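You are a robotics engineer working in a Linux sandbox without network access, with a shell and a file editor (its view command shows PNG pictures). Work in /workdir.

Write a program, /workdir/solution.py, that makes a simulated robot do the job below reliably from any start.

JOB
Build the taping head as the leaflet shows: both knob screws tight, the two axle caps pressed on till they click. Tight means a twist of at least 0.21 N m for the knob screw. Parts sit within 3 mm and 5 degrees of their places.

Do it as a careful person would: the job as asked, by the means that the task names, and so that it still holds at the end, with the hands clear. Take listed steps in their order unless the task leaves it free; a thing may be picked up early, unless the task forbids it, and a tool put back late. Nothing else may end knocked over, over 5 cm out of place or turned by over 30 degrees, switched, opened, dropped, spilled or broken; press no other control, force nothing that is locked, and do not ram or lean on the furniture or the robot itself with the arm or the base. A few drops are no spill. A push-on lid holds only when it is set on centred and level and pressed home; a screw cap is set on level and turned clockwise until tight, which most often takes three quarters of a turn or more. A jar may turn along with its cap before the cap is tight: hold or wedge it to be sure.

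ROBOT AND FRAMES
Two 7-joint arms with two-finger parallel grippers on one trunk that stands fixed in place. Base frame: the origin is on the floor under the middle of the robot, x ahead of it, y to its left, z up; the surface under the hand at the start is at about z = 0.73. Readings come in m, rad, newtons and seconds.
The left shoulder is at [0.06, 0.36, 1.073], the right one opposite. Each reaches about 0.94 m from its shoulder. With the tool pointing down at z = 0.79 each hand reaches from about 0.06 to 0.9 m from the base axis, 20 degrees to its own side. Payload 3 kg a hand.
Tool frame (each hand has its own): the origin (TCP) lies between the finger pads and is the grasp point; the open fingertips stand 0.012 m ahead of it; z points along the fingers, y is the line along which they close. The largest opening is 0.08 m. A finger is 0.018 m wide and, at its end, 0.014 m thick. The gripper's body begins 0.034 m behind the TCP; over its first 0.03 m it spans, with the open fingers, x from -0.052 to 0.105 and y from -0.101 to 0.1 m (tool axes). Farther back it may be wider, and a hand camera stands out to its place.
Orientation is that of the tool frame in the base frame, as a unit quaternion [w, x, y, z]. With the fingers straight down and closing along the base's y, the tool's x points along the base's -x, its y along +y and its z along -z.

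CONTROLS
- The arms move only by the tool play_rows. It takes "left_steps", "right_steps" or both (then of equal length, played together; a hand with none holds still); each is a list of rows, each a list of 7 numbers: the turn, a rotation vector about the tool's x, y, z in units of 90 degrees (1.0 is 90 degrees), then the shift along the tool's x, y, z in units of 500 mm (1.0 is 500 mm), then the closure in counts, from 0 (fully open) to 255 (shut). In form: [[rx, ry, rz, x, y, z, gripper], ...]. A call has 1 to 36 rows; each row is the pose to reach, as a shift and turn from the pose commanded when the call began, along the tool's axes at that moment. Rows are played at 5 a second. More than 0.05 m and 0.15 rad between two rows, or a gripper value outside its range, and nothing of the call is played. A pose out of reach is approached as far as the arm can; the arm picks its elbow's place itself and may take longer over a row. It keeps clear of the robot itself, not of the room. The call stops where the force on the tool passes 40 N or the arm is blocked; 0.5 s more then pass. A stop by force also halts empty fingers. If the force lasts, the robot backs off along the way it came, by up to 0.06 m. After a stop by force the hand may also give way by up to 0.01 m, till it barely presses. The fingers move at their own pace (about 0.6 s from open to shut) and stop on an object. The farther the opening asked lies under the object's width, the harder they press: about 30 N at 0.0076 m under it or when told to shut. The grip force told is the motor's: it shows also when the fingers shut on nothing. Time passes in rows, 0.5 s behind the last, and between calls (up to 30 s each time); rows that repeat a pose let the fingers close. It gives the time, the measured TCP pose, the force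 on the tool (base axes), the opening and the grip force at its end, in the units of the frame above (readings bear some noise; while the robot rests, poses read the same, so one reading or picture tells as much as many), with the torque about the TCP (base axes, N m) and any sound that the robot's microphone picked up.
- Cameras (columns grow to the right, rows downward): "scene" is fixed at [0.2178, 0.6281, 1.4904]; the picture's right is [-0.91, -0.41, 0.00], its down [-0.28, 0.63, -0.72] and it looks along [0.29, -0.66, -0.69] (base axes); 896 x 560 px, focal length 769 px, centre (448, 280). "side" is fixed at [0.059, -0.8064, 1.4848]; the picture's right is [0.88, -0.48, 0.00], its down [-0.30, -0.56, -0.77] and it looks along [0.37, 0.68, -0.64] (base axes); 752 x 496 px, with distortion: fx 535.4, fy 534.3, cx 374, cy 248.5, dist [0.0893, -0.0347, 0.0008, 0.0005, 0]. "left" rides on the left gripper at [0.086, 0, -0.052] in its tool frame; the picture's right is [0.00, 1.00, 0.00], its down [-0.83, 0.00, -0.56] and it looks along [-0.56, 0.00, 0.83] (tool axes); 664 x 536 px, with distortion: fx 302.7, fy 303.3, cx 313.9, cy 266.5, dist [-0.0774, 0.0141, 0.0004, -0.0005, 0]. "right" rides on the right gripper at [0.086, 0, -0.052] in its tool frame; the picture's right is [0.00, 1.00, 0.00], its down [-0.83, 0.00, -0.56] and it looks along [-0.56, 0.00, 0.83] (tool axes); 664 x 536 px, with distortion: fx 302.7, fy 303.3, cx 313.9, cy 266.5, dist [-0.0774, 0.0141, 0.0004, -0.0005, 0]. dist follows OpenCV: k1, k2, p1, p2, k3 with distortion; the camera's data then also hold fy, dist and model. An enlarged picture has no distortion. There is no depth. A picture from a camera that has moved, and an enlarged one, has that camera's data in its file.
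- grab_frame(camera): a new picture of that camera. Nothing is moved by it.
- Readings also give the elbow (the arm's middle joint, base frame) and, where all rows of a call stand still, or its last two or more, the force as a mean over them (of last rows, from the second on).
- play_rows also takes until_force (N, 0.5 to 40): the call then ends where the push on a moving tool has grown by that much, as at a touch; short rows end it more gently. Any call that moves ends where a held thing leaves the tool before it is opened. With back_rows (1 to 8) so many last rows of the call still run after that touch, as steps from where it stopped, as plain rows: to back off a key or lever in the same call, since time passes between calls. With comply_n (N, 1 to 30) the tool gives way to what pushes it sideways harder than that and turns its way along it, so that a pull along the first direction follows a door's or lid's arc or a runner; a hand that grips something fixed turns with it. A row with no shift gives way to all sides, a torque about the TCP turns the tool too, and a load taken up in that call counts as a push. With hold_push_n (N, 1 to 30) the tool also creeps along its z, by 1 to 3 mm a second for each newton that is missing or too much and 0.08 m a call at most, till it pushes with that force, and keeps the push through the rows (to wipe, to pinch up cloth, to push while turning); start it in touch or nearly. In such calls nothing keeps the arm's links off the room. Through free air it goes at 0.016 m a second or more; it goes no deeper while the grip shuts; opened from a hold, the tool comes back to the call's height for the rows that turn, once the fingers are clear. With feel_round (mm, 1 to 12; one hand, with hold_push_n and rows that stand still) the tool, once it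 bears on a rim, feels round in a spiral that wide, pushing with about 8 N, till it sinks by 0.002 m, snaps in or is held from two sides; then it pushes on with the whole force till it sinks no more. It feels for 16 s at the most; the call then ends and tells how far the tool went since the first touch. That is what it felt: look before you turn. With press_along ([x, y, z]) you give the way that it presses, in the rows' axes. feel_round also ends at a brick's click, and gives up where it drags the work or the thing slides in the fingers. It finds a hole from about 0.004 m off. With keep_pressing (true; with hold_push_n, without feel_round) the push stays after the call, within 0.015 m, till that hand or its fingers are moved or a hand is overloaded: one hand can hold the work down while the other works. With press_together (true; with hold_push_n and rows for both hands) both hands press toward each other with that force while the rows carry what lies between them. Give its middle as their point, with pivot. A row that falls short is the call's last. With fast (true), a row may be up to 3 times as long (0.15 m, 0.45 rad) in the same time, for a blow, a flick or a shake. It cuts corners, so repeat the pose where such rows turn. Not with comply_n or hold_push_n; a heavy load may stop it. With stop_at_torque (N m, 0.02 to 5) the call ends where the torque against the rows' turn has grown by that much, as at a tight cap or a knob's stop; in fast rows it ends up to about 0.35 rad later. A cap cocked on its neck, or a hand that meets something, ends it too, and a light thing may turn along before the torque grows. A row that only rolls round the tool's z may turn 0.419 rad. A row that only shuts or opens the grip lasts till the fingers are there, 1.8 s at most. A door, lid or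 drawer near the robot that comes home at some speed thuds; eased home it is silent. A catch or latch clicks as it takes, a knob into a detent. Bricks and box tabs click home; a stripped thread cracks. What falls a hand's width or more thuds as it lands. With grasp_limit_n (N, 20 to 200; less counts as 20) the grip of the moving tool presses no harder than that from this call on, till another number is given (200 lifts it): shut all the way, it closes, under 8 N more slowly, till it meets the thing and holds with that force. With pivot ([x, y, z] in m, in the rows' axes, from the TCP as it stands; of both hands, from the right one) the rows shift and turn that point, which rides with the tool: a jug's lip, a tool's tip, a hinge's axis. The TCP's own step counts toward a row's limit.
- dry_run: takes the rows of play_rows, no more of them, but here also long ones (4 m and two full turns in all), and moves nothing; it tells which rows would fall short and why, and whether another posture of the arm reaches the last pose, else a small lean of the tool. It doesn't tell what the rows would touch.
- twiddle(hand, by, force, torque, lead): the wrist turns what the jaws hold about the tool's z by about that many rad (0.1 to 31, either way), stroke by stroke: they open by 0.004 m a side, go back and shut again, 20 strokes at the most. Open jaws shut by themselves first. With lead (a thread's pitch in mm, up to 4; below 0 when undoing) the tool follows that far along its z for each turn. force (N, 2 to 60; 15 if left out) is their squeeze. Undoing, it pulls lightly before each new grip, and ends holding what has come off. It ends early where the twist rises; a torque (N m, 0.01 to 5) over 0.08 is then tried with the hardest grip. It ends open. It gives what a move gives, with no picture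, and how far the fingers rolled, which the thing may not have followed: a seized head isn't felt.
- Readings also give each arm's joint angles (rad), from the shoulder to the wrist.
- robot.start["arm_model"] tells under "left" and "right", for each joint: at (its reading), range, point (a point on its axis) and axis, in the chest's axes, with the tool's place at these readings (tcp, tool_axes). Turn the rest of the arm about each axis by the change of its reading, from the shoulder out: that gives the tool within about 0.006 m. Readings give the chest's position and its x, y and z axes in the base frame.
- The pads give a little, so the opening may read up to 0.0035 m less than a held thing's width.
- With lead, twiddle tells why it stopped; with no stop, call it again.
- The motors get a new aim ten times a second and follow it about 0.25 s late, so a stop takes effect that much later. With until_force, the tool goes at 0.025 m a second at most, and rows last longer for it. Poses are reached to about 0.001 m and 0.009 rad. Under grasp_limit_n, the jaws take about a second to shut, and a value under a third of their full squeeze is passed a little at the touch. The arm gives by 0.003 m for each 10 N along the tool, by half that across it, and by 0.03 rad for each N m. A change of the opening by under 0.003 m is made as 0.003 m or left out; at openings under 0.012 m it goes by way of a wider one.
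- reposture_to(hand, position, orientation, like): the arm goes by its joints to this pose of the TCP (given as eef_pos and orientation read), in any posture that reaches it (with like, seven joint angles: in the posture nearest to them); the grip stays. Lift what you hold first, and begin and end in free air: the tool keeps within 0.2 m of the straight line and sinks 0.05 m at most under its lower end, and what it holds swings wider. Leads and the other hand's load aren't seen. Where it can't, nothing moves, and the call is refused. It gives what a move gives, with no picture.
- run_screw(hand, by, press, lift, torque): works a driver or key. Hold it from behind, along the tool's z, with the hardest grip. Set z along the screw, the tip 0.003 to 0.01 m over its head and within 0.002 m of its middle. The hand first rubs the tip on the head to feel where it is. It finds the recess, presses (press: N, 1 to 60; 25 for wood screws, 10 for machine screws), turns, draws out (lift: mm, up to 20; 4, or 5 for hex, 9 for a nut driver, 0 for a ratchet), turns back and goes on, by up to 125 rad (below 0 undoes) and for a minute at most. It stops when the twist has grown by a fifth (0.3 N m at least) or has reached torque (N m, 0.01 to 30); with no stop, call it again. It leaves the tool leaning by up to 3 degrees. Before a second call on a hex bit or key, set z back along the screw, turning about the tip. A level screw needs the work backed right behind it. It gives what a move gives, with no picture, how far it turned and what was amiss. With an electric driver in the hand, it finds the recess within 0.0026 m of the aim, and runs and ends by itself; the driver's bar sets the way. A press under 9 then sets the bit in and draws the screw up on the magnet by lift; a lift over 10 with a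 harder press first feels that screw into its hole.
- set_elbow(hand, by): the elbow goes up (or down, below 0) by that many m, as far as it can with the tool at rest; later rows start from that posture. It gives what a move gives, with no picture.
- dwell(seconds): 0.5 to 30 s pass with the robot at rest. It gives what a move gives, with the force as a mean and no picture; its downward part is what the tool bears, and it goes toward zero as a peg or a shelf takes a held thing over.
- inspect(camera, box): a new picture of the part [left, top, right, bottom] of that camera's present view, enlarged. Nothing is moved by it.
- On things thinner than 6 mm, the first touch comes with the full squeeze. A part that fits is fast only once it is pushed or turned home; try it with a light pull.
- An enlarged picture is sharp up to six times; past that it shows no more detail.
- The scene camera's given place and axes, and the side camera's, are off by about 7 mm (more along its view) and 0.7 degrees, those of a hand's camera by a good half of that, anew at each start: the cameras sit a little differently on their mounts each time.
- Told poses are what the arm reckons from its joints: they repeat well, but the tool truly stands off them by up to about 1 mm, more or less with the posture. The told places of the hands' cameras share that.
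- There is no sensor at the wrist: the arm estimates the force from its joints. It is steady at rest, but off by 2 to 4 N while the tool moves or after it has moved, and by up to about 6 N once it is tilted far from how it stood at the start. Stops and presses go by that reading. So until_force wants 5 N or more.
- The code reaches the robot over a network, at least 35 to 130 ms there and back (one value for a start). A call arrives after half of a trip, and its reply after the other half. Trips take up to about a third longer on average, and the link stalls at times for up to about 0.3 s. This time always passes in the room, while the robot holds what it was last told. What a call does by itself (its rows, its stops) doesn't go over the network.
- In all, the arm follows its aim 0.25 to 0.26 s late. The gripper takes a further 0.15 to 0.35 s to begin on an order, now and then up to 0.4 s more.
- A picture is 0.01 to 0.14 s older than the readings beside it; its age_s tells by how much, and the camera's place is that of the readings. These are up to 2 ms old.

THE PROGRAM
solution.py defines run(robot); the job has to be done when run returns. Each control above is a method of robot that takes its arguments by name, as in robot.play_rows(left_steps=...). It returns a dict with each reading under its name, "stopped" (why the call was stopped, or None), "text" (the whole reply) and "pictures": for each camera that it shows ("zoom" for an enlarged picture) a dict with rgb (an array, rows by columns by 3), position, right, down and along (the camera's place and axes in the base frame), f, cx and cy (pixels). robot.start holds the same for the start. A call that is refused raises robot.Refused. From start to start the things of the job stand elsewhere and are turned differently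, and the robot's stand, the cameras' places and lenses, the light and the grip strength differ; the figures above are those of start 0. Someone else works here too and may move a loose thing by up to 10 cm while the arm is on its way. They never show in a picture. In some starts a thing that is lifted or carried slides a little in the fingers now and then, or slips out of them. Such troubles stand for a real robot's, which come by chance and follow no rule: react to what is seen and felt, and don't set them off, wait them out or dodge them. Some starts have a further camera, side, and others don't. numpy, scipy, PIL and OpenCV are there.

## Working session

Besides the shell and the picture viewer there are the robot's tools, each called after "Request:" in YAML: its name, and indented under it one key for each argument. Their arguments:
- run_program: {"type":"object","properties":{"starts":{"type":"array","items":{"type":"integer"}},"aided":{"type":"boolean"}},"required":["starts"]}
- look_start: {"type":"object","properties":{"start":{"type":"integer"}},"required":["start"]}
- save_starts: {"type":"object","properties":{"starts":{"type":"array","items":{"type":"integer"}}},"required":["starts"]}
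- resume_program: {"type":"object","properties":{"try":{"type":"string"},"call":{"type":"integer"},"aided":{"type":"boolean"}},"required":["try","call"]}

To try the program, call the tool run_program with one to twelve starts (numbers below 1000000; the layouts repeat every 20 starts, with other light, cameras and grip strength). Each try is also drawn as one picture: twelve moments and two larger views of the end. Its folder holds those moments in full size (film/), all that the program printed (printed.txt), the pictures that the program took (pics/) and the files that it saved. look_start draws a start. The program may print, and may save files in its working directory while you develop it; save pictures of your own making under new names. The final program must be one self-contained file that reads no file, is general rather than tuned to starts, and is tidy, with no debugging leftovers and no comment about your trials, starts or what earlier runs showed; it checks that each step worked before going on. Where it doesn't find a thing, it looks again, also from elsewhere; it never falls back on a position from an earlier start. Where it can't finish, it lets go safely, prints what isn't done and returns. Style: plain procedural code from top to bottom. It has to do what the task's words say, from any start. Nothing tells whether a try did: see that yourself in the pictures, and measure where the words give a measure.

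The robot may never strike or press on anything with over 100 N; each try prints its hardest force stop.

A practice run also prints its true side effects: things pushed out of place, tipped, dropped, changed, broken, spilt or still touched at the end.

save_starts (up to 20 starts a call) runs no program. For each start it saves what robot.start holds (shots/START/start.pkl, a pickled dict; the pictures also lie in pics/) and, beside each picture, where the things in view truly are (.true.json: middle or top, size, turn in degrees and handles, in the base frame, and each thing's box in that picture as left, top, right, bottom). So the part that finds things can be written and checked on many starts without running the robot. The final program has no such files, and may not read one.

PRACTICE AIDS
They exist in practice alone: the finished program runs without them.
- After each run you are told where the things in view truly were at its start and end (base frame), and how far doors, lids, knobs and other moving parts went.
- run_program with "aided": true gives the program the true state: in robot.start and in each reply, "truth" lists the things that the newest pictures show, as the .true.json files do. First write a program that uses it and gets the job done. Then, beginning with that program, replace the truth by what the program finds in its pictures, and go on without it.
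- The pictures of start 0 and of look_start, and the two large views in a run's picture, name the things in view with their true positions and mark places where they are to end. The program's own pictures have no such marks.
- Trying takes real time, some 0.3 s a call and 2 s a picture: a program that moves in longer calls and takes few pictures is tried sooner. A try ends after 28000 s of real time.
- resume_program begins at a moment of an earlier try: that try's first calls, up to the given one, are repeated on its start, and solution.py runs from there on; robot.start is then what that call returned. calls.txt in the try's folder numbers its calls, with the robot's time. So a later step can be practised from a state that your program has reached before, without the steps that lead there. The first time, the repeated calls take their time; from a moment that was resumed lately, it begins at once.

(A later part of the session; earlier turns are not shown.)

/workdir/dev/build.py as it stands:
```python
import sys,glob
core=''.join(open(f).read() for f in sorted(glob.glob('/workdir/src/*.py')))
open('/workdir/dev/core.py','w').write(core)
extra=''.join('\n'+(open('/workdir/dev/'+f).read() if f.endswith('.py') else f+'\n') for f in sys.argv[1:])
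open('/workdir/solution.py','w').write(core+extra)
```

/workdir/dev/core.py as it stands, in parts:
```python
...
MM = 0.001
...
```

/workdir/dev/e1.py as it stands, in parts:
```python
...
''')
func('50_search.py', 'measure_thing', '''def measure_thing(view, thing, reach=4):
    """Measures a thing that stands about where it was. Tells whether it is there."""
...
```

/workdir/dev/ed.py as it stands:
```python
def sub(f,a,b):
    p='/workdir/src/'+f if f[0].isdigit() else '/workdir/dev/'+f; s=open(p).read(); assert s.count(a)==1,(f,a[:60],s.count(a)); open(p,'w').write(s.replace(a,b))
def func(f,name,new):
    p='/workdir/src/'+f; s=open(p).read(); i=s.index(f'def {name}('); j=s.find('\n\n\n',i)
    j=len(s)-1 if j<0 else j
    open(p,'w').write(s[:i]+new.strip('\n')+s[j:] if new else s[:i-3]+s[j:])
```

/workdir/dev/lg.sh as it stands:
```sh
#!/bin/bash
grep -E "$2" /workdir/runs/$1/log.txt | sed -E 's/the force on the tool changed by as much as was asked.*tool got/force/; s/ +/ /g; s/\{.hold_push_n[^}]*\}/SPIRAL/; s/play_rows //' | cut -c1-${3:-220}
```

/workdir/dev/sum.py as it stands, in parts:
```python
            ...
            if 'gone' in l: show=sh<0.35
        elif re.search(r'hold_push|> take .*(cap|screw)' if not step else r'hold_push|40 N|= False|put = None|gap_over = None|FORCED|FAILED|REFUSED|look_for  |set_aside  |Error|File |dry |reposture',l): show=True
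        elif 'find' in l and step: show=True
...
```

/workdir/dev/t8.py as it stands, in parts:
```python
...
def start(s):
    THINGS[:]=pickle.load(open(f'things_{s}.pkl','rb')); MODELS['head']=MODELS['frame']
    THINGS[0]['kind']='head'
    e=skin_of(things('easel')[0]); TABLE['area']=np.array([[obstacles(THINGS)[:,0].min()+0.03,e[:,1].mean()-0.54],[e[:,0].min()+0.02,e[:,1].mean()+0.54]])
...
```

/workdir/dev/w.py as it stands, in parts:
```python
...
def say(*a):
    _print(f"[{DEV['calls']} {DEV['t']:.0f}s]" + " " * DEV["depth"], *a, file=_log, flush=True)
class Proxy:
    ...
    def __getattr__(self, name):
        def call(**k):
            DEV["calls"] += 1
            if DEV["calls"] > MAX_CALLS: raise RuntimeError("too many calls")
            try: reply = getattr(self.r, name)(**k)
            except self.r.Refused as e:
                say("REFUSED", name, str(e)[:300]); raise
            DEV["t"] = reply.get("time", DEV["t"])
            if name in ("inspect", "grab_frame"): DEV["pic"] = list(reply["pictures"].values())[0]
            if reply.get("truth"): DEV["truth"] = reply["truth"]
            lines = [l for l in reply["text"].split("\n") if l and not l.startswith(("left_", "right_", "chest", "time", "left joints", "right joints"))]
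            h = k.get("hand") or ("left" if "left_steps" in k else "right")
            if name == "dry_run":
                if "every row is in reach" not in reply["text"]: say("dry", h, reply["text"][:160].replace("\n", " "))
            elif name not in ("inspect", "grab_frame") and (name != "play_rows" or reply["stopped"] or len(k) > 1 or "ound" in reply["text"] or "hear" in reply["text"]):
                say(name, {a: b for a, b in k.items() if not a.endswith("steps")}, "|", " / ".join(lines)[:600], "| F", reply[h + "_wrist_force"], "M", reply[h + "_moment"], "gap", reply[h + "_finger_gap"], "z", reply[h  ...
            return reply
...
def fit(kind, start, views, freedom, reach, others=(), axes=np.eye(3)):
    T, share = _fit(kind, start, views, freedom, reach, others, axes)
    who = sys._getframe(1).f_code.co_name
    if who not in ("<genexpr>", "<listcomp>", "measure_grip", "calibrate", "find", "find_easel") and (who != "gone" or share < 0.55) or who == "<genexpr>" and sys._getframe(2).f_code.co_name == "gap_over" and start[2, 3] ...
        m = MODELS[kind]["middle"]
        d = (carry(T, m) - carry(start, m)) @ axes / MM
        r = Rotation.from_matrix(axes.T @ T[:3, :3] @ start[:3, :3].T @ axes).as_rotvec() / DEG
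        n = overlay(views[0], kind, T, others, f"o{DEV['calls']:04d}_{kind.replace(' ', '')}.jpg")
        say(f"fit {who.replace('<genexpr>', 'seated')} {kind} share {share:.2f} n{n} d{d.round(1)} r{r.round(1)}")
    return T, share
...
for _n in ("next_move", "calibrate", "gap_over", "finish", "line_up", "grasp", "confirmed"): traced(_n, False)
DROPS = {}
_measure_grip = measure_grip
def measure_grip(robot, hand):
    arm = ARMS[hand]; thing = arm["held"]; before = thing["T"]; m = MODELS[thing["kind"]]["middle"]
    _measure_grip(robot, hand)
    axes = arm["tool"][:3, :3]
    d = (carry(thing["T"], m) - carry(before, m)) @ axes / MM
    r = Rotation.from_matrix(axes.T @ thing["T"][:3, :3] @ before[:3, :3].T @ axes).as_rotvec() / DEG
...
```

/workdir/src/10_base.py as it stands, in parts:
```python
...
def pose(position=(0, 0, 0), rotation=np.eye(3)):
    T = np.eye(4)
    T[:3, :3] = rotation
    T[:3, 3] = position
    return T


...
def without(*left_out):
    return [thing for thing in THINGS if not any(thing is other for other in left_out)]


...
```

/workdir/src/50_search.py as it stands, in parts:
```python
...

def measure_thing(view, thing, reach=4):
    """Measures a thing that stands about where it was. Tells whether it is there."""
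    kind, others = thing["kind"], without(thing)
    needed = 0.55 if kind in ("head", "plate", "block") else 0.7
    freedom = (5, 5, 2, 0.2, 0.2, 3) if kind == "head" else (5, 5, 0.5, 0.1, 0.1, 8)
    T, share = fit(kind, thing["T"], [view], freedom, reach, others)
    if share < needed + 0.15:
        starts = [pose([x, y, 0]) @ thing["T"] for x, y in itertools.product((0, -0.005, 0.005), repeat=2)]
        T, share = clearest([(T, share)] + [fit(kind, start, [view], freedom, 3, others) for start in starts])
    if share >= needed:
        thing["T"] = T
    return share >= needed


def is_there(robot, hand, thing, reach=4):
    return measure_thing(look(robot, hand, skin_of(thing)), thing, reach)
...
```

```bash
cd /workdir/dev && cat > e2.py <<'EOF'
from ed import *
func('50_search.py', 'measure_thing', '''def measure_thing(view, thing, reach=4):
    """Measures a thing that stands about where it was. Tells whether it is there."""
    kind, others = thing["kind"], without(thing)
    fair, good = (0.55, 0.7) if kind in ("head", "plate", "block") else (0.7, 0.82)
    freedom = (5, 5, 2, 0.2, 0.2, 3) if kind == "head" else (5, 5, 0.5, 0.1, 0.1, 8)
    T, share = fit(kind, thing["T"], [view], freedom, reach, others)
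    if share < good:
        starts = [pose([x, y, 0]) @ thing["T"] for x, y in itertools.product((0, -0.005, 0.005), repeat=2)]
        beside, better = clearest(fit(kind, start, [view], freedom, 3, others) for start in starts)
        if better >= good:
            T, share = beside, better
    if share >= fair:
        thing["T"] = T
    return share >= fair
''')
sub('w.py', '''sys._getframe(2).f_code.co_name == "gap_over" and start[2, 3] < sys._getframe(2).f_locals["place"][2, 3] + 1e-4''',
 '''sys._getframe(3).f_code.co_name == "gap_over" and start[2, 3] < sys._getframe(3).f_locals["place"][2, 3] + 1e-4''')
sub('w.py', '''DROPS = {}
''', '''DROPS = {}
_clearest = clearest
def clearest(fits):
    r = _clearest(fits)
    if sys._getframe(1).f_code.co_name == "measure_thing": say(f"  MULTI {r[1]:.2f} d{((r[0][:3,3]-sys._getframe(1).f_locals['thing']['T'][:3,3])/MM).round(1)}")
    return r
''')
sub('w.py', "sys._getframe(3).f_code.co_name == \"gap_over\" and start[2, 3] < sys._getframe(3)", "sys._getframe(4).f_code.co_name == \"gap_over\" and start[2, 3] < sys._getframe(4)")
sub('w.py', '''"ound" in reply["text"] or''', '''"ound" in reply["text"] or "out of reach" in reply["text"] or''')
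sub('w.py', '''if l and not l.startswith(("left_",''', '''if l and not l.startswith(("stops so far", "left_",''')
sub('sum.py', "FORCED|FAILED", "FORCED|MULTI|out of reach|FAILED")
EOF
python e2.py && cd .. && python dev/build.py w.py 'MAX_CALLS=1100' && python -c "import ast;ast.parse(open('solution.py').read())" && sed -n 1,40p dev/t8.py && time python dev/t8.py 2>&1 | tail -30
```

```text
from h import *
core.in_reach=lambda *a:True; core.make_room=lambda *a:None; core.is_parked=lambda *a:0
def start(s):
    THINGS[:]=pickle.load(open(f'things_{s}.pkl','rb')); MODELS['head']=MODELS['frame']
    THINGS[0]['kind']='head'
    e=skin_of(things('easel')[0]); TABLE['area']=np.array([[obstacles(THINGS)[:,0].min()+0.03,e[:,1].mean()-0.54],[e[:,0].min()+0.02,e[:,1].mean()+0.54]])
def mount(t,S):
    MODELS['head']=joined(MODELS['head'],MODELS[t['kind']],S[:3,3]); THINGS[:]=without(t)
def sim(s,until=99):
    t0=time.time(); out=[]
    for k,place,drop in STEPS[:until]:
        S=pose(np.array(place)*MM)
        for i in range(6):
            try: t,h,tool,goals,host=next_move(None,k,raised(S,drop*MM))
            except Trouble: out.append(k.upper()+'!!'); mount(things(k)[0],S); break
            grip=inv(t['T'])@tool; c,g=rated(t['kind'],goals,grip,obstacles(without(t)))[h][0]
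            c0=room_cost(tool,hand_boxes(opening_for(t['kind'],grip)),obstacles(without(t)))+arm_cost(h,tool[None])[0]
            d=f"{t['kind']} {h[0]} {c0:.1f}+{c:.1f} t{lean(tool)/DEG:.0f}/{lean(g@grip)/DEG:.0f}"
            if abs(grip[2,1])>0.01: d+=f' skew{np.arcsin(abs(grip[2,1]))/DEG:.0f}'
            if host is head():
                if c+c0>2.5: out.append(d)
                mount(t,S); break
            if host is None: out.append(d+f"->{g[:2,3]}")
            elif c+c0>5.5: out.append(d)
            t['T']=g
        else: out.append(k+' LOOP'); mount(things(k)[0],S)
    print(s,'; '.join(out),f'{time.time()-t0:.0f}s',flush=True)
if __name__=='__main__':
    for s in sys.argv[1].split(','): start(s); sim(s)
Traceback (most recent call last):
  File "/workdir/dev/t8.py", line 29, in <module>
    for s in sys.argv[1].split(','): start(s); sim(s)
             ~~~~~~~~^^^
IndexError: list index out of range
real	0m0.497s
user	0m0.563s
sys	0m0.049s
```

```bash
cd /workdir/dev && ls things_*.pkl | tr '\n' ' '; L=$(ls things_*.pkl | sed -E 's/things_(.*).pkl/\1/' | sort -n | head -20 | tr '\n' ',' | sed 's/,$//'); time python t8.py $L 2>&1 | cut -c1-330
```

```text
things_21.pkl things_22.pkl things_23.pkl things_24.pkl things_25.pkl things_26.pkl things_27.pkl things_28.pkl things_29.pkl things_30.pkl things_31.pkl things_32.pkl things_33.pkl things_34.pkl things_35.pkl things_36.pkl things_37.pkl things_38.pkl things_39.pkl things_40.pkl 21 screw l 2.3+5.8 t0/66; cap r 2.0+0.9 t20/20 6s
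22 chute l 1.8+1.0 t0/0; screw r 0.9+0.0 t0/0->[0.271 0.187]; screw r 1.5+4.3 t20/20 skew40->[ 0.611 -0.585] 8s
23 guide l 0.0+0.0 t0/0->[0.523 0.311]; chute l 2.1+1.0 t0/0; screw l 1.4+0.7 t25/25->[0.515 0.225]; screw r 5.6+5.2 t20/20 skew52->[ 0.603 -0.625] 10s
24  6s
25 upper bush r 1.2+1.8 t10/10 6s
26 screw r 4.4+2.7 t25/40; cap r 2.4+0.9 t20/20 6s
27 sleeve r 0.0+0.0 t0/0->[ 0.609 -0.615] 9s
28 chute l 0.1+0.2 t10/10->[0.517 0.365]; cap l 1.9+0.9 t20/20 7s
29 chute r 0.0+3.3 t0/0 6s
30  6s
31 lower bush r 1.7+1.1 t20/20; screw r 2.8+1.9 t20/20 skew14->[ 0.463 -0.56 ] 6s
32 screw r 2.9+5.8 t0/66 6s
33 chute l 0.0+0.1 t0/0->[0.585 0.311] 7s
34 screw l 1.1+3.2 t20/20 skew27->[0.39  0.218]; cap r 1.9+1.5 t30/30 7s
35 upper bush l 2.0+1.8 t10/10 6s
36 screw r 0.6+1.9 t20/20 skew14->[0.363 0.162] 7s
37 screw r 3.2+2.7 t25/41; cap r 3.4+0.9 t20/20 6s
38 screw l 1.6+1.9 t20/20 skew14->[0.563 0.652] 7s
39 chute l 0.4+0.2 t10/10->[0.422 0.153]; screw r 2.2+3.7 t15/50; CAP!! 7s
40 upper bush l 1.4+1.8 t10/10; screw r 0.3+2.7 t0/0 skew27->[ 0.322 -0.66 ] 6s
real	2m17.172s
user	2m17.202s
sys	0m0.069s
```

Request:
run_program:
  starts: [61,62,63,64,65,66,67,68,70,72,79,80]
  aided: true

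```text
start 61: the program ran to its end; ended at 989 s after 548 calls; force stops 0; side effects: none; picture: runs/020_start61/film.png
truly, at the start (base frame, m): head frame middle [0.442, -0.011, 0.778], turned 91.0 degrees; spacer sleeve middle [0.423, 0.381, 0.764], turned -168.0 degrees; spacer sleeve middle [0.567, 0.071, 0.764], turned 18.0 degrees; guide roller middle [0.554, 0.25, 0.763], turned 62.0 degrees; guide roller middle [0.603, -0.039, 0.763], turned -14.0 degrees; guide roller middle [0.703, 0.214, 0.763], turned 39.0 degrees; wiper roller middle [0.454, 0.325, 0.763], turned -173.0 degrees; press roller middle [0.478, 0.174, 0.758], turned 20.0 degrees; flanged bush middle [0.337, 0.025, 0.739], turned 26.0 degrees; flanged bush middle [0.367, 0.151, 0.739], turned -102.0 degrees; tape chute middle [0.348, 0.257, 0.763], turned 26.0 degrees; cover plate middle [0.376, -0.314, 0.746], turned -92.0 degrees; knob screw middle [0.542, -0.243, 0.74], turned -42.0 degrees; knob screw middle [0.575, -0.201, 0.74], turned -151.0 degrees; axle cap middle [0.599, 0.014, 0.738], turned 147.0 degrees; axle cap middle [0.461, -0.163, 0.738], turned -30.0 degrees
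truly, at the end (base frame, m): head frame middle [0.441, -0.011, 0.778], turned 91.0 degrees; spacer sleeve middle [0.392, 0.086, 0.777], turned 155.0 degrees; spacer sleeve middle [0.49, -0.109, 0.777], turned 85.0 degrees; guide roller middle [0.4, -0.1, 0.776], turned 25.0 degrees; guide roller middle [0.397, -0.024, 0.776], turned -75.0 degrees; guide roller middle [0.448, -0.067, 0.776], turned -62.0 degrees; wiper roller middle [0.478, 0.081, 0.776], turned 159.0 degrees; press roller middle [0.431, 0.032, 0.777], turned 0.0 degrees; flanged bush middle [0.431, 0.032, 0.752], turned -35.0 degrees; flanged bush middle [0.431, 0.032, 0.801], turned -54.0 degrees; tape chute middle [0.485, -0.013, 0.776], turned 91.0 degrees; cover plate middle [0.441, -0.011, 0.826], turned 91.0 degrees; knob screw middle [0.392, 0.086, 0.821], turned -9.0 degrees; knob screw middle [0.49, -0.109, 0.821], turned -147.0 degrees; axle cap middle [0.43, 0.033, 0.825], turned 66.0 degrees; axle cap middle [0.478, 0.081, 0.825], turned -33.0 degrees

start 62: the program ran to its end; ended at 1362 s after 683 calls; force stops 2, the hardest at 40 N; side effects: none; picture: runs/020_start62/film.png
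truly, at the start (base frame, m): head frame middle [0.401, -0.081, 0.778], turned -87.0 degrees; spacer sleeve middle [0.511, -0.221, 0.764], turned -172.0 degrees; spacer sleeve middle [0.56, 0.131, 0.764], turned -13.0 degrees; guide roller middle [0.41, 0.148, 0.763], turned -124.0 degrees; guide roller middle [0.539, -0.021, 0.763], turned -128.0 degrees; guide roller middle [0.254, 0.141, 0.763], turned -73.0 degrees; wiper roller middle [0.265, 0.228, 0.763], turned -46.0 degrees; press roller middle [0.466, 0.238, 0.758], turned 113.0 degrees; flanged bush middle [0.482, 0.104, 0.739], turned 131.0 degrees; flanged bush middle [0.288, 0.091, 0.739], turned -80.0 degrees; tape chute middle [0.267, -0.051, 0.763], turned -104.0 degrees; cover plate middle [0.311, -0.401, 0.746], turned -97.0 degrees; knob screw middle [0.539, -0.16, 0.74], turned 59.0 degrees; knob screw middle [0.438, -0.266, 0.74], turned -169.0 degrees; axle cap middle [0.522, -0.31, 0.738], turned -166.0 degrees; axle cap middle [0.411, -0.552, 0.738], turned -36.0 degrees
truly, at the end (base frame, m): head frame middle [0.4, -0.082, 0.778], turned -86.0 degrees; spacer sleeve middle [0.455, -0.177, 0.777], turned 163.0 degrees; spacer sleeve middle [0.346, 0.013, 0.777], turned -29.0 degrees; guide roller middle [0.437, 0.008, 0.776], turned -131.0 degrees; guide roller middle [0.443, -0.068, 0.776], turned -77.0 degrees; guide roller middle [0.391, -0.026, 0.776], turned -92.0 degrees; wiper roller middle [0.368, -0.176, 0.776], turned -82.0 degrees; press roller middle [0.413, -0.125, 0.777], turned 104.0 degrees; flanged bush middle [0.413, -0.125, 0.752], turned -168.0 degrees; flanged bush middle [0.413, -0.125, 0.801], turned -99.0 degrees; tape chute middle [0.356, -0.083, 0.776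], turned -86.0 degrees; cover plate middle [0.4, -0.082, 0.826], turned -86.0 degrees; knob screw middle [0.346, 0.013, 0.821], turned 140.0 degrees; knob screw middle [0.454, -0.177, 0.821], turned -68.0 degrees; axle cap middle [0.413, -0.125, 0.825], turned -134.0 degrees; axle cap middle [0.368, -0.176, 0.825], turned 21.0 degrees

start 63: the program ran to its end; ended at 1168 s after 678 calls; force stops 0; side effects: none; picture: runs/020_start63/film.png
truly, at the start (base frame, m): head frame middle [0.65, -0.05, 0.778], turned -90.0 degrees; spacer sleeve middle [0.782, 0.264, 0.764], turned -68.0 degrees; spacer sleeve middle [0.728, 0.175, 0.764], turned 151.0 degrees; guide roller middle [0.639, 0.257, 0.763], turned 127.0 degrees; guide roller middle [0.534, 0.052, 0.763], turned -9.0 degrees; guide roller middle [0.581, 0.185, 0.763], turned -4.0 degrees; wiper roller middle [0.576, 0.109, 0.763], turned -162.0 degrees; press roller middle [0.553, 0.272, 0.758], turned -41.0 degrees; flanged bush middle [0.711, 0.392, 0.739], turned 153.0 degrees; flanged bush middle [0.63, 0.207, 0.739], turned -94.0 degrees; tape chute middle [0.68, 0.105, 0.763], turned 10.0 degrees; cover plate middle [0.601, -0.326, 0.746], turned -90.0 degrees; knob screw middle [0.537, -0.046, 0.74], turned 179.0 degrees; knob screw middle [0.745, -0.118, 0.74], turned -90.0 degrees; axle cap middle [0.829, -0.217, 0.738], turned -50.0 degrees; axle cap middle [0.502, -0.315, 0.738], turned -44.0 degrees
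truly, at the end (base frame, m): head frame middle [0.649, -0.05, 0.778], turned -90.0 degrees; spacer sleeve middle [0.697, -0.148, 0.777], turned -73.0 degrees; spacer sleeve middle [0.602, 0.047, 0.777], turned 143.0 degrees; guide roller middle [0.692, 0.038, 0.776], turned 101.0 degrees; guide roller middle [0.693, -0.038, 0.776], turned 46.0 degrees; guide roller middle [0.644, 0.006, 0.776], turned 120.0 degrees; wiper roller middle [0.611, -0.142, 0.776], turned -177.0 degrees; press roller middle [0.66, -0.094, 0.777], turned -149.0 degrees; flanged bush middle [0.659, -0.094, 0.752], turned 144.0 degrees; flanged bush middle [0.659, -0.094, 0.801], turned -179.0 degrees; tape chute middle [0.604, -0.048, 0.776], turned -90.0 degrees; cover plate middle [0.649, -0.05, 0.826], turned -90.0 degrees; knob screw middle [0.697, -0.148, 0.821], turned -69.0 degrees; knob screw middle [0.601, 0.048, 0.821], turned 15.0 degrees; axle cap middle [0.611, -0.142, 0.825], turned 16.0 degrees; axle cap middle [0.659, -0.094, 0.825], turned -22.0 degrees

start 64: the program ran to its end; ended at 995 s after 543 calls; force stops 0; side effects: none; picture: runs/020_start64/film.png
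truly, at the start (base frame, m): head frame middle [0.585, -0.044, 0.778], turned 82.0 degrees; spacer sleeve middle [0.529, 0.116, 0.764], turned 45.0 degrees; spacer sleeve middle [0.397, 0.321, 0.764], turned 113.0 degrees; guide roller middle [0.372, 0.223, 0.763], turned 67.0 degrees; guide roller middle [0.443, -0.155, 0.763], turned -118.0 degrees; guide roller middle [0.527, 0.185, 0.763], turned -168.0 degrees; wiper roller middle [0.608, 0.298, 0.763], turned 139.0 degrees; press roller middle [0.615, 0.217, 0.758], turned -106.0 degrees; flanged bush middle [0.461, 0.155, 0.739], turned -25.0 degrees; flanged bush middle [0.377, 0.108, 0.739], turned -78.0 degrees; tape chute middle [0.453, -0.022, 0.763], turned -51.0 degrees; cover plate middle [0.441, -0.349, 0.746], turned -89.0 degrees; knob screw middle [0.387, -0.168, 0.74], turned 58.0 degrees; knob screw middle [0.673, -0.372, 0.74], turned -39.0 degrees; axle cap middle [0.428, 0.052, 0.738], turned -136.0 degrees; axle cap middle [0.379, -0.056, 0.738], turned -148.0 degrees
truly, at the end (base frame, m): head frame middle [0.584, -0.045, 0.778], turned 81.0 degrees; spacer sleeve middle [0.617, -0.15, 0.777], turned 25.0 degrees; spacer sleeve middle [0.552, 0.059, 0.777], turned 84.0 degrees; guide roller middle [0.582, -0.101, 0.776], turned 47.0 degrees; guide roller middle [0.539, -0.05, 0.776], turned -99.0 degrees; guide roller middle [0.53, -0.126, 0.776], turned 156.0 degrees; wiper roller middle [0.636, 0.04, 0.776], turned 63.0 degrees; press roller middle [0.581, 0.0, 0.777], turned -136.0 degrees; flanged bush middle [0.581, 0.0, 0.752], turned -91.0 degrees; flanged bush middle [0.581, 0.0, 0.801], turned -72.0 degrees; tape chute middle [0.629, -0.054, 0.776], turned 81.0 degrees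; cover plate middle [0.585, -0.045, 0.826], turned 81.0 degrees; knob screw middle [0.552, 0.059, 0.821], turned 171.0 degrees; knob screw middle [0.617, -0.149, 0.821], turned 114.0 degrees; axle cap middle [0.636, 0.04, 0.825], turned -179.0 degrees; axle cap middle [0.581, 0.0, 0.825], turned -154.0 degrees

start 65: the program ran to its end; ended at 943 s after 550 calls; force stops 0; side effects: none; picture: runs/020_start65/film.png
truly, at the start (base frame, m): head frame middle [0.56, -0.11, 0.778], turned 87.0 degrees; spacer sleeve middle [0.567, 0.215, 0.764], turned -45.0 degrees; spacer sleeve middle [0.472, 0.141, 0.764], turned 78.0 degrees; guide roller middle [0.399, -0.222, 0.763], turned -106.0 degrees; guide roller middle [0.415, -0.133, 0.763], turned -122.0 degrees; guide roller middle [0.548, 0.075, 0.763], turned 122.0 degrees; wiper roller middle [0.543, 0.135, 0.763], turned -56.0 degrees; press roller middle [0.643, 0.054, 0.758], turned 76.0 degrees; flanged bush middle [0.44, 0.249, 0.739], turned -101.0 degrees; flanged bush middle [0.459, 0.076, 0.739], turned -57.0 degrees; tape chute middle [0.538, 0.315, 0.763], turned 135.0 degrees; cover plate middle [0.457, -0.408, 0.746], turned -102.0 degrees; knob screw middle [0.701, -0.243, 0.74], turned 12.0 degrees; knob screw middle [0.706, -0.437, 0.74], turned 77.0 degrees; axle cap middle [0.608, -0.272, 0.738], turned 174.0 degrees; axle cap middle [0.669, -0.475, 0.738], turned 69.0 degrees
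truly, at the end (base frame, m): head frame middle [0.559, -0.11, 0.778], turned 87.0 degrees; spacer sleeve middle [0.516, -0.009, 0.777], turned -70.0 degrees; spacer sleeve middle [0.603, -0.21, 0.777], turned 53.0 degrees; guide roller middle [0.515, -0.119, 0.776], turned -103.0 degrees; guide roller middle [0.562, -0.166, 0.776], turned -77.0 degrees; guide roller middle [0.512, -0.196, 0.776], turned 103.0 degrees; wiper roller middle [0.602, -0.02, 0.776], turned -90.0 degrees; press roller middle [0.551, -0.065, 0.777], turned 52.0 degrees; flanged bush middle [0.551, -0.065, 0.752], turned -69.0 degrees; flanged bush middle [0.552, -0.065, 0.801], turned -49.0 degrees; tape chute middle [0.604, -0.114, 0.776], turned 87.0 degrees; cover plate middle [0.56, -0.11, 0.826], turned 87.0 degrees; knob screw middle [0.602, -0.21, 0.821], turned 75.0 degrees; knob screw middle [0.516, -0.01, 0.821], turned 173.0 degrees; axle cap middle [0.602, -0.02, 0.825], turned 112.0 degrees; axle cap middle [0.552, -0.066, 0.825], turned 151.0 degrees

start 66: the program ran to its end; ended at 1138 s after 687 calls; force stops 0; side effects: none; picture: runs/020_start66/film.png
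truly, at the start (base frame, m): head frame middle [0.408, -0.049, 0.778], turned -90.0 degrees; spacer sleeve middle [0.565, -0.075, 0.764], turned -133.0 degrees; spacer sleeve middle [0.426, 0.397, 0.764], turned -134.0 degrees; guide roller middle [0.509, 0.227, 0.763], turned -2.0 degrees; guide roller middle [0.551, 0.212, 0.763], turned -93.0 degrees; guide roller middle [0.258, -0.03, 0.763], turned 103.0 degrees; wiper roller middle [0.402, 0.127, 0.763], turned 178.0 degrees; press roller middle [0.292, -0.095, 0.758], turned 174.0 degrees; flanged bush middle [0.46, 0.108, 0.739], turned 127.0 degrees; flanged bush middle [0.356, 0.239, 0.739], turned -128.0 degrees; tape chute middle [0.32, 0.127, 0.763], turned -147.0 degrees; cover plate middle [0.287, -0.312, 0.746], turned -90.0 degrees; knob screw middle [0.469, -0.443, 0.74], turned 26.0 degrees; knob screw middle [0.439, -0.191, 0.74], turned -165.0 degrees; axle cap middle [0.224, -0.167, 0.738], turned -47.0 degrees; axle cap middle [0.557, 0.0, 0.738], turned 114.0 degrees
truly, at the end (base frame, m): head frame middle [0.405, -0.051, 0.778], turned -91.0 degrees; spacer sleeve middle [0.45, -0.15, 0.777], turned 122.0 degrees; spacer sleeve middle [0.359, 0.048, 0.777], turned 174.0 degrees; guide roller middle [0.4, 0.004, 0.776], turned -12.0 degrees; guide roller middle [0.449, -0.04, 0.776], turned -148.0 degrees; guide roller middle [0.449, 0.036, 0.776], turned 78.0 degrees; wiper roller middle [0.365, -0.142, 0.776], turned 162.0 degrees; press roller middle [0.414, -0.095, 0.777], turned -81.0 degrees; flanged bush middle [0.414, -0.095, 0.752], turned 179.0 degrees; tape chute middle [0.36, -0.048, 0.776], turned -92.0 degrees; cover plate middle [0.405, -0.052, 0.826], turned -91.0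 degrees; knob screw middle [0.45, -0.15, 0.821], turned 117.0 degrees; knob screw middle [0.359, 0.048, 0.821], turned -150.0 degrees; axle cap middle [0.414, -0.095, 0.825], turned -32.0 degrees; axle cap middle [0.364, -0.142, 0.825], turned 167.0 degrees

start 67: the program ran to its end; ended at 1072 s after 625 calls; force stops 0; side effects: none; picture: runs/020_start67/film.png
truly, at the start (base frame, m): head frame middle [0.489, -0.042, 0.778], turned -18.0 degrees; spacer sleeve middle [0.29, 0.155, 0.764], turned 88.0 degrees; spacer sleeve middle [0.503, 0.257, 0.764], turned -4.0 degrees; guide roller middle [0.359, 0.378, 0.763], turned 115.0 degrees; guide roller middle [0.428, 0.204, 0.763], turned 111.0 degrees; guide roller middle [0.342, 0.195, 0.763], turned 99.0 degrees; wiper roller middle [0.573, 0.281, 0.763], turned 48.0 degrees; press roller middle [0.557, 0.115, 0.758], turned 25.0 degrees; flanged bush middle [0.321, -0.072, 0.739], turned -65.0 degrees; flanged bush middle [0.333, 0.144, 0.739], turned -88.0 degrees; tape chute middle [0.403, 0.129, 0.763], turned 129.0 degrees; cover plate middle [0.383, -0.408, 0.746], turned 104.0 degrees; knob screw middle [0.593, -0.286, 0.74], turned 136.0 degrees; knob screw middle [0.591, -0.381, 0.74], turned -160.0 degrees; axle cap middle [0.584, -0.203, 0.738], turned -63.0 degrees; axle cap middle [0.323, -0.177, 0.738], turned 113.0 degrees
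truly, at the end (base frame, m): head frame middle [0.489, -0.042, 0.778], turned -18.0 degrees; spacer sleeve middle [0.597, -0.027, 0.777], turned 39.0 degrees; spacer sleeve middle [0.381, -0.058, 0.777], turned -46.0 degrees; guide roller middle [0.433, -0.031, 0.776], turned 30.0 degrees; guide roller middle [0.491, 0.003, 0.776], turned 101.0 degrees; guide roller middle [0.418, 0.025, 0.776], turned 83.0 degrees; wiper roller middle [0.564, -0.107, 0.776], turned 4.0 degrees; press roller middle [0.534, -0.047, 0.777], turned -10.0 degrees; flanged bush middle [0.534, -0.046, 0.752], turned -30.0 degrees; flanged bush middle [0.534, -0.046, 0.801], turned 142.0 degrees; tape chute middle [0.473, -0.084, 0.776], turned -18.0 degrees; cover plate middle [0.489, -0.042, 0.826], turned -18.0 degrees; knob screw middle [0.381, -0.058, 0.821], turned 142.0 degrees; knob screw middle [0.597, -0.027, 0.821], turned -33.0 degrees; axle cap middle [0.534, -0.046, 0.825], turned -81.0 degrees; axle cap middle [0.564, -0.107, 0.825], turned 110.0 degrees

start 68: the program ran to its end; ended at 1040 s after 568 calls; force stops 0; side effects: none; picture: runs/020_start68/film.png
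truly, at the start (base frame, m): head frame middle [0.382, -0.18, 0.778], turned -87.0 degrees; spacer sleeve middle [0.466, 0.079, 0.764], turned -73.0 degrees; spacer sleeve middle [0.516, 0.026, 0.764], turned -171.0 degrees; guide roller middle [0.51, -0.26, 0.763], turned 22.0 degrees; guide roller middle [0.598, 0.15, 0.763], turned -156.0 degrees; guide roller middle [0.529, -0.159, 0.763], turned -42.0 degrees; wiper roller middle [0.32, 0.221, 0.763], turned 1.0 degrees; press roller middle [0.306, 0.037, 0.758], turned 2.0 degrees; flanged bush middle [0.435, 0.014, 0.739], turned 37.0 degrees; flanged bush middle [0.241, 0.115, 0.739], turned -81.0 degrees; tape chute middle [0.269, -0.037, 0.763], turned 79.0 degrees; cover plate middle [0.307, -0.54, 0.746], turned 94.0 degrees; knob screw middle [0.423, -0.471, 0.74], turned -13.0 degrees; knob screw middle [0.555, -0.474, 0.74], turned -76.0 degrees; axle cap middle [0.522, -0.404, 0.738], turned 39.0 degrees; axle cap middle [0.277, -0.219, 0.738], turned 115.0 degrees
truly, at the end (base frame, m): head frame middle [0.381, -0.181, 0.778], turned -87.0 degrees; spacer sleeve middle [0.329, -0.085, 0.777], turned -101.0 degrees; spacer sleeve middle [0.433, -0.276, 0.777], turned 140.0 degrees; guide roller middle [0.372, -0.125, 0.776], turned 95.0 degrees; guide roller middle [0.419, -0.091, 0.776], turned 170.0 degrees; guide roller middle [0.424, -0.167, 0.776], turned -21.0 degrees; wiper roller middle [0.347, -0.274, 0.776], turned -111.0 degrees; press roller middle [0.392, -0.224, 0.777], turned 13.0 degrees; flanged bush middle [0.393, -0.224, 0.752], turned -83.0 degrees; flanged bush middle [0.393, -0.224, 0.801], turned -12.0 degrees; tape chute middle [0.336, -0.18, 0.776], turned -88.0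 degrees; cover plate middle [0.381, -0.181, 0.826], turned -88.0 degrees; knob screw middle [0.329, -0.085, 0.821], turned 135.0 degrees; knob screw middle [0.433, -0.276, 0.821], turned 78.0 degrees; axle cap middle [0.393, -0.224, 0.825], turned 103.0 degrees; axle cap middle [0.347, -0.274, 0.825], turned -8.0 degrees

start 70: the program ran to its end; ended at 988 s after 563 calls; force stops 0; side effects: none; picture: runs/020_start70/film.png
truly, at the start (base frame, m): head frame middle [0.423, -0.146, 0.778], turned -85.0 degrees; spacer sleeve middle [0.378, 0.161, 0.764], turned 172.0 degrees; spacer sleeve middle [0.514, 0.076, 0.764], turned 46.0 degrees; guide roller middle [0.44, 0.031, 0.763], turned 13.0 degrees; guide roller middle [0.577, -0.003, 0.763], turned 96.0 degrees; guide roller middle [0.316, 0.173, 0.763], turned 40.0 degrees; wiper roller middle [0.372, 0.027, 0.763], turned -32.0 degrees; press roller middle [0.47, 0.158, 0.758], turned 115.0 degrees; flanged bush middle [0.279, -0.158, 0.739], turned -160.0 degrees; flanged bush middle [0.312, 0.014, 0.739], turned -56.0 degrees; tape chute middle [0.496, 0.239, 0.763], turned -143.0 degrees; cover plate middle [0.346, -0.42, 0.746], turned -90.0 degrees; knob screw middle [0.551, -0.212, 0.74], turned -158.0 degrees; knob screw middle [0.488, -0.337, 0.74], turned 124.0 degrees; axle cap middle [0.615, -0.441, 0.738], turned -12.0 degrees; axle cap middle [0.603, -0.381, 0.738], turned -36.0 degrees
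truly, at the end (base frame, m): head frame middle [0.423, -0.146, 0.778], turned -85.0 degrees; spacer sleeve middle [0.479, -0.24, 0.777], turned 157.0 degrees; spacer sleeve middle [0.367, -0.053, 0.777], turned 31.0 degrees; guide roller middle [0.466, -0.13, 0.776], turned 49.0 degrees; guide roller middle [0.457, -0.055, 0.776], turned 51.0 degrees; guide roller middle [0.412, -0.091, 0.776], turned 5.0 degrees; wiper roller middle [0.393, -0.241, 0.776], turned -58.0 degrees; press roller middle [0.437, -0.189, 0.777], turned 107.0 degrees; flanged bush middle [0.437, -0.189, 0.752], turned -133.0 degrees; flanged bush middle [0.437, -0.189, 0.801], turned 5.0 degrees; tape chute middle [0.379, -0.148, 0.776], turned -85.0 degrees; cover plate middle [0.423, -0.146, 0.826], turned -85.0 degrees; knob screw middle [0.479, -0.24, 0.821], turned -50.0 degrees; knob screw middle [0.367, -0.053, 0.821], turned -180.0 degrees; axle cap middle [0.393, -0.241, 0.825], turned -35.0 degrees; screw rack middle [0.515, -0.44, 0.745], turned -90.0 degrees

start 72: the program ran to its end; ended at 984 s after 564 calls; force stops 0; side effects: none; picture: runs/020_start72/film.png
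truly, at the start (base frame, m): head frame middle [0.528, -0.037, 0.778], turned -89.0 degrees; spacer sleeve middle [0.393, 0.146, 0.764], turned 116.0 degrees; spacer sleeve middle [0.502, 0.215, 0.764], turned 82.0 degrees; guide roller middle [0.394, -0.003, 0.763], turned 79.0 degrees; guide roller middle [0.673, -0.055, 0.763], turned -41.0 degrees; guide roller middle [0.459, 0.377, 0.763], turned 107.0 degrees; wiper roller middle [0.426, 0.047, 0.763], turned -89.0 degrees; press roller middle [0.619, 0.251, 0.758], turned 103.0 degrees; flanged bush middle [0.783, 0.254, 0.739], turned -178.0 degrees; flanged bush middle [0.432, 0.214, 0.739], turned -90.0 degrees; tape chute middle [0.553, 0.169, 0.763], turned 2.0 degrees; cover plate middle [0.509, -0.305, 0.746], turned -90.0 degrees; knob screw middle [0.664, -0.171, 0.74], turned -69.0 degrees; knob screw middle [0.654, -0.406, 0.74], turned 39.0 degrees; axle cap middle [0.391, -0.206, 0.738], turned 57.0 degrees; axle cap middle [0.407, -0.16, 0.738], turned 34.0 degrees
truly, at the end (base frame, m): head frame middle [0.527, -0.037, 0.778], turned -89.0 degrees; spacer sleeve middle [0.476, 0.059, 0.777], turned 103.0 degrees; spacer sleeve middle [0.578, -0.134, 0.777], turned 53.0 degrees; guide roller middle [0.571, -0.024, 0.776], turned 158.0 degrees; guide roller middle [0.519, 0.019, 0.776], turned 2.0 degrees; guide roller middle [0.567, 0.051, 0.776], turned 79.0 degrees; wiper roller middle [0.492, -0.13, 0.776], turned -22.0 degrees; press roller middle [0.538, -0.081, 0.777], turned 68.0 degrees; flanged bush middle [0.538, -0.081, 0.752], turned 139.0 degrees; flanged bush middle [0.538, -0.081, 0.801], turned -12.0 degrees; tape chute middle [0.482, -0.037, 0.776], turned -89.0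 degrees; cover plate middle [0.527, -0.037, 0.826], turned -89.0 degrees; knob screw middle [0.477, 0.059, 0.821], turned -109.0 degrees; knob screw middle [0.578, -0.134, 0.821], turned 110.0 degrees; axle cap middle [0.538, -0.081, 0.825], turned 60.0 degrees; axle cap middle [0.491, -0.13, 0.825], turned 41.0 degrees

start 79: the program ran to its end; ended at 509 s after 406 calls; force stops 0; side effects: head cover is still touched; picture: runs/020_start79/film.png
truly, at the start (base frame, m): head frame middle [0.457, -0.054, 0.778], turned -90.0 degrees; spacer sleeve middle [0.452, 0.277, 0.764], turned -85.0 degrees; spacer sleeve middle [0.304, 0.318, 0.764], turned 37.0 degrees; guide roller middle [0.362, 0.102, 0.763], turned -158.0 degrees; guide roller middle [0.485, 0.214, 0.763], turned 87.0 degrees; guide roller middle [0.513, 0.114, 0.763], turned 48.0 degrees; wiper roller middle [0.598, 0.248, 0.763], turned 113.0 degrees; press roller middle [0.524, 0.323, 0.758], turned -132.0 degrees; flanged bush middle [0.603, -0.022, 0.739], turned 28.0 degrees; flanged bush middle [0.379, 0.252, 0.739], turned -86.0 degrees; tape chute middle [0.685, 0.151, 0.763], turned 129.0 degrees; cover plate middle [0.352, -0.35, 0.746], turned -99.0 degrees; knob screw middle [0.563, -0.24, 0.74], turned 134.0 degrees; knob screw middle [0.485, -0.413, 0.74], turned -177.0 degrees; axle cap middle [0.586, -0.133, 0.738], turned 157.0 degrees; axle cap middle [0.334, -0.16, 0.738], turned 70.0 degrees
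truly, at the end (base frame, m): head frame middle [0.457, -0.054, 0.778], turned -90.0 degrees; spacer sleeve middle [0.409, 0.045, 0.777], turned -120.0 degrees; spacer sleeve middle [0.505, -0.151, 0.777], turned -14.0 degrees; guide roller middle [0.499, 0.034, 0.776], turned -151.0 degrees; guide roller middle [0.501, -0.041, 0.776], turned 57.0 degrees; guide roller middle [0.45, 0.002, 0.776], turned 37.0 degrees; wiper roller middle [0.419, -0.146, 0.776], turned 69.0 degrees; press roller middle [0.466, -0.098, 0.777], turned -134.0 degrees; flanged bush middle [0.466, -0.098, 0.752], turned -66.0 degrees; flanged bush middle [0.466, -0.098, 0.801], turned -129.0 degrees; tape chute middle [0.412, -0.051, 0.776], turned -90.0 degrees; cover plate middle [0.352, -0.351, 0.859], turned -99.0 degrees; knob screw middle [0.563, -0.24, 0.74], turned 134.0 degrees; knob screw middle [0.485, -0.413, 0.74], turned -177.0 degrees; axle cap middle [0.586, -0.133, 0.738], turned 157.0 degrees; axle cap middle [0.334, -0.16, 0.738], turned 70.0 degrees
Stopped: no place was found to put the cover plate down.
Not fitted: cover plate, knob screw, knob screw, axle cap, axle cap
The left hand is not clear: no place was found to put the cover plate down

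start 80: the program ran to its end; ended at 1058 s after 597 calls; force stops 0; side effects: none; picture: runs/020_start80/film.png
truly, at the start (base frame, m): head frame middle [0.445, -0.009, 0.778], turned -85.0 degrees; spacer sleeve middle [0.491, 0.192, 0.764], turned -99.0 degrees; spacer sleeve middle [0.689, 0.316, 0.764], turned 137.0 degrees; guide roller middle [0.421, 0.236, 0.763], turned 148.0 degrees; guide roller middle [0.336, -0.032, 0.763], turned -83.0 degrees; guide roller middle [0.335, 0.174, 0.763], turned 112.0 degrees; wiper roller middle [0.649, 0.198, 0.763], turned -75.0 degrees; press roller middle [0.58, 0.057, 0.758], turned -97.0 degrees; flanged bush middle [0.321, -0.161, 0.739], turned 178.0 degrees; flanged bush middle [0.415, 0.152, 0.739], turned -76.0 degrees; tape chute middle [0.466, 0.263, 0.763], turned -85.0 degrees; cover plate middle [0.455, -0.455, 0.746], turned -92.0 degrees; knob screw middle [0.648, -0.327, 0.74], turned -102.0 degrees; knob screw middle [0.575, -0.257, 0.74], turned 71.0 degrees; axle cap middle [0.512, -0.185, 0.738], turned 26.0 degrees; axle cap middle [0.583, -0.485, 0.738], turned -34.0 degrees
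truly, at the end (base frame, m): head frame middle [0.445, -0.009, 0.778], turned -85.0 degrees; spacer sleeve middle [0.501, -0.103, 0.777], turned -125.0 degrees; spacer sleeve middle [0.388, 0.084, 0.777], turned 103.0 degrees; guide roller middle [0.478, 0.083, 0.776], turned 62.0 degrees; guide roller middle [0.433, 0.046, 0.776], turned -152.0 degrees; guide roller middle [0.487, 0.007, 0.776], turned 102.0 degrees; wiper roller middle [0.415, -0.104, 0.776], turned -104.0 degrees; press roller middle [0.458, -0.052, 0.777], turned -52.0 degrees; flanged bush middle [0.458, -0.052, 0.752], turned -153.0 degrees; flanged bush middle [0.458, -0.052, 0.801], turned -111.0 degrees; tape chute middle [0.4, -0.011, 0.776], turned -85.0 degrees; cover plate middle [0.445, -0.01, 0.826], turned -85.0 degrees; knob screw middle [0.501, -0.102, 0.821], turned -82.0 degrees; knob screw middle [0.388, 0.084, 0.821], turned 179.0 degrees; axle cap middle [0.415, -0.104, 0.825], turned 25.0 degrees; axle cap middle [0.458, -0.052, 0.825], turned -23.0 degrees
```

```bash
cd /workdir && sed -n '/===== step 10/,$p' runs/020_start79/log.txt | sed -E 's/the force on the tool changed by as much as was asked.*tool got/force/; s/ +/ /g' | cut -c1-260 | grep -v "fit gone" | head -60; grep -h "seated" runs/020_start66/log.txt runs/020_start70/log.txt | cut -c1-100 | grep -E "bush|cap"; grep -h snap runs/020_start70/log.txt | cut -c1-100
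```

```text
[367 477s] ===== step 10 plate
[371 483s] < next_move = (plate@[ 0.351 -0.351 0.744], left, [ 0.3496 -0.3495 0.7506]y-98t10.0, ([ 0.4559 -0.0536 0.8106]y-90t0.1), head@[ 0.456 -0.054 0.779]) cpu0.1
[374 488s] fit measure_thing head share 0.85 n1393 d[ 0.9 -0.7 0.2] r[ 0.1 -0. -0.1]
[376 490s] fit measure_thing head share 0.86 n1332 d[-0.3 0. 0.1] r[-0. 0. 0.]
[376 490s] > take left plate@[ 0.351 -0.351 0.744] [-0.001 -0.002 0.0214]y0t10.0
[381 496s] fit measure_thing plate share 0.89 n370 d[ 1.1 0. -0.4] r[-0. -0. -0.2]
[383 498s] fit measure_thing plate share 0.92 n298 d[0.1 0.1 0.4] r[-0. -0. -0.1]
[385 502s] play_rows {'until_force': 10} | | F [-0.5, -0.5, -1.6] M [0.02, -0.06, 0.06] gap 0.0274 z 0.7502
[386 503s] < grasp = True cpu0.0
[387 507s] play_rows {} | left hand out of reach, approached as far as the arm can: row 11 (row 11: the arm would meet the other arm; short by 0.01 m and 0.0 rad) | F [0.0, 0.8, -5.4] M [-0.07, 0.04, -0.02] gap 0.0159 z 0.8643
[388 507s] play_rows {} | left hand out of reach, approached as far as the arm can: row 1 (row 1: the arm would meet the other arm; short by 0.019 m and 0.0 rad) | F [0.3, 0.8, -5.5] M [-0.08, 0.07, -0.02] gap 0.0159 z 0.8642
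[388 507s] < take = True cpu0.2
[388 507s] > put left head@[ 0.456 -0.054 0.78 ] ([0. 0. 0.0808]y0t0.0)
[390 507s] dry left left hand would fall short: row 1 (row 1: the arm would meet the other arm; short by 0.056 m and 0.0 rad; another posture of the arm reaches the last pose)
[390 507s] travel FAILED left [ 0.4544 -0.0532 0.9208]y-90t9.9 at [ 0.3504 -0.3491 0.8646]y-99t9.7
[390 507s] < line_up = None cpu0.0
[392 507s] dry left left hand would fall short: row 1 (row 1: the arm would meet the other arm; short by 0.056 m and 0.0 rad; another posture of the arm reaches the last pose)
[392 507s] travel FAILED left [ 0.4544 -0.0532 0.9208]y-90t9.9 at [ 0.3504 -0.3491 0.8646]y-99t9.7
[392 507s] < line_up = None cpu0.0
[394 507s] dry left left hand would fall short: row 1 (row 1: the arm would meet the other arm; short by 0.056 m and 0.0 rad; another posture of the arm reaches the last pose)
[394 507s] travel FAILED left [ 0.4544 -0.0532 0.9208]y-90t9.9 at [ 0.3504 -0.3491 0.8646]y-99t9.7
[394 507s] < line_up = None cpu0.0
[394 507s] < put = None cpu0.0
[394 507s] > set_aside left
[394 507s] > put left None ([0.5821 0.3002 0.73 ]y0t0.0, [0.5821 0.3002 0.73 ]y30t0.0, [0.5821 0.3002 0.73 ]y60t0.0, [0.5821 0.3002 0.73 ]y90t0.0, [0.5821 0.3002 0.73 ]y-240t0.0)
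[396 507s] dry left left hand would fall short: row 1 (row 1: the arm would meet the other arm; short by 0.056 m and 0.0 rad; another posture of the arm reaches the last pose)
[396 507s] travel FAILED left [0.5798 0.3002 0.9212]y-60t10.1 at [ 0.3504 -0.3491 0.8646]y-99t9.7
[396 507s] < line_up = None cpu0.0
[398 507s] dry left left hand would fall short: row 1 (row 1: the arm would meet the other arm; short by 0.056 m and 0.0 rad; another posture of the arm reaches the last pose)
[398 507s] travel FAILED left [0.5801 0.399 0.9212]y-30t10.1 at [ 0.3504 -0.3491 0.8646]y-99t9.7
[398 507s] < line_up = None cpu0.0
[400 507s] dry left left hand would fall short: row 1 (row 1: the arm would meet the other arm; short by 0.056 m and 0.0 rad; another posture of the arm reaches the last pose)
[400 507s] travel FAILED left [0.4998 0.3602 0.9212]y-60t10.1 at [ 0.3504 -0.3491 0.8646]y-99t9.7
[400 507s] < line_up = None cpu0.0
[400 507s] < put = None cpu0.1
[400 507s] > set_aside left
[400 507s] > put left None ([0.5821 0.3002 0.73 ]y0t0.0, [0.5821 0.3002 0.73 ]y30t0.0, [0.5821 0.3002 0.73 ]y60t0.0, [0.5821 0.3002 0.73 ]y90t0.0, [0.5821 0.3002 0.73 ]y-240t0.0)
[402 507s] dry left left hand would fall short: row 1 (row 1: the arm would meet the other arm; short by 0.056 m and 0.0 rad; another posture of the arm reaches the last pose)
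[402 507s] travel FAILED left [0.4221 0.1825 0.9212]y-150t10.1 at [ 0.3504 -0.3491 0.8646]y-99t9.7
[402 507s] < line_up = None cpu0.0
[404 507s] dry left left hand would fall short: row 1 (row 1: the arm would meet the other arm; short by 0.056 m and 0.0 rad; another posture of the arm reaches the last pose)
[404 507s] travel FAILED left [0.4209 0.1782 0.9212]y0t10.1 at [ 0.3504 -0.3491 0.8646]y-99t9.7
[404 507s] < line_up = None cpu0.0
[406 507s] dry left left hand would fall short: row 1 (row 1: the arm would meet the other arm; short by 0.056 m and 0.0 rad; another posture of the arm reaches the last pose)
[406 507s] travel FAILED left [0.5021 0.3578 0.9212]y30t10.1 at [ 0.3504 -0.3491 0.8646]y-99t9.7
[406 507s] < line_up = None cpu0.0
[406 507s] < put = None cpu0.1
[406 507s] end
[125 176s]   fit seated lower bush share 1.00 n158 d[ 0.2 -0.1  1. ] r[ 0.2 -0.1  0. ]
[179 240s]   fit seated upper bush share 0.97 n92 d[-0.1 -0.   0.6] r[ 0.1 -0.   0. ]
[657 1101s]   fit seated cap share 0.99 n91 d[-0.1 -0.1  0.2] r[-0.1 -0.  -0. ]
[685 1131s]   fit seated cap share 0.98 n90 d[-0.1  0.1  0.6] r[-0.2  0.1  0. ]
[88 125s]   fit seated lower bush share 0.99 n159 d[-0.2  0.5  0.8] r[-0.3 -0.   0. ]
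[165 220s]   fit seated upper bush share 1.00 n92 d[-0.1  0.5  0.4] r[-0.1 -0.   0. ]
[533 954s]   fit seated cap share 0.99 n93 d[-0.1  0.1  0.3] r[ 0.1 -0.1  0. ]
[561 983s]   fit seated cap share 1.00 n91 d[-0.2 -0.1  0.3] r[ 0.1 -0.   0. ]
[529 951s]  play_rows {'until_force': 28} | heard: snap / stopped in row 5 (right hand): the force o
[557 980s]  play_rows {'until_force': 28} | heard: snap / stopped in row 5 (right hand): the force o
```

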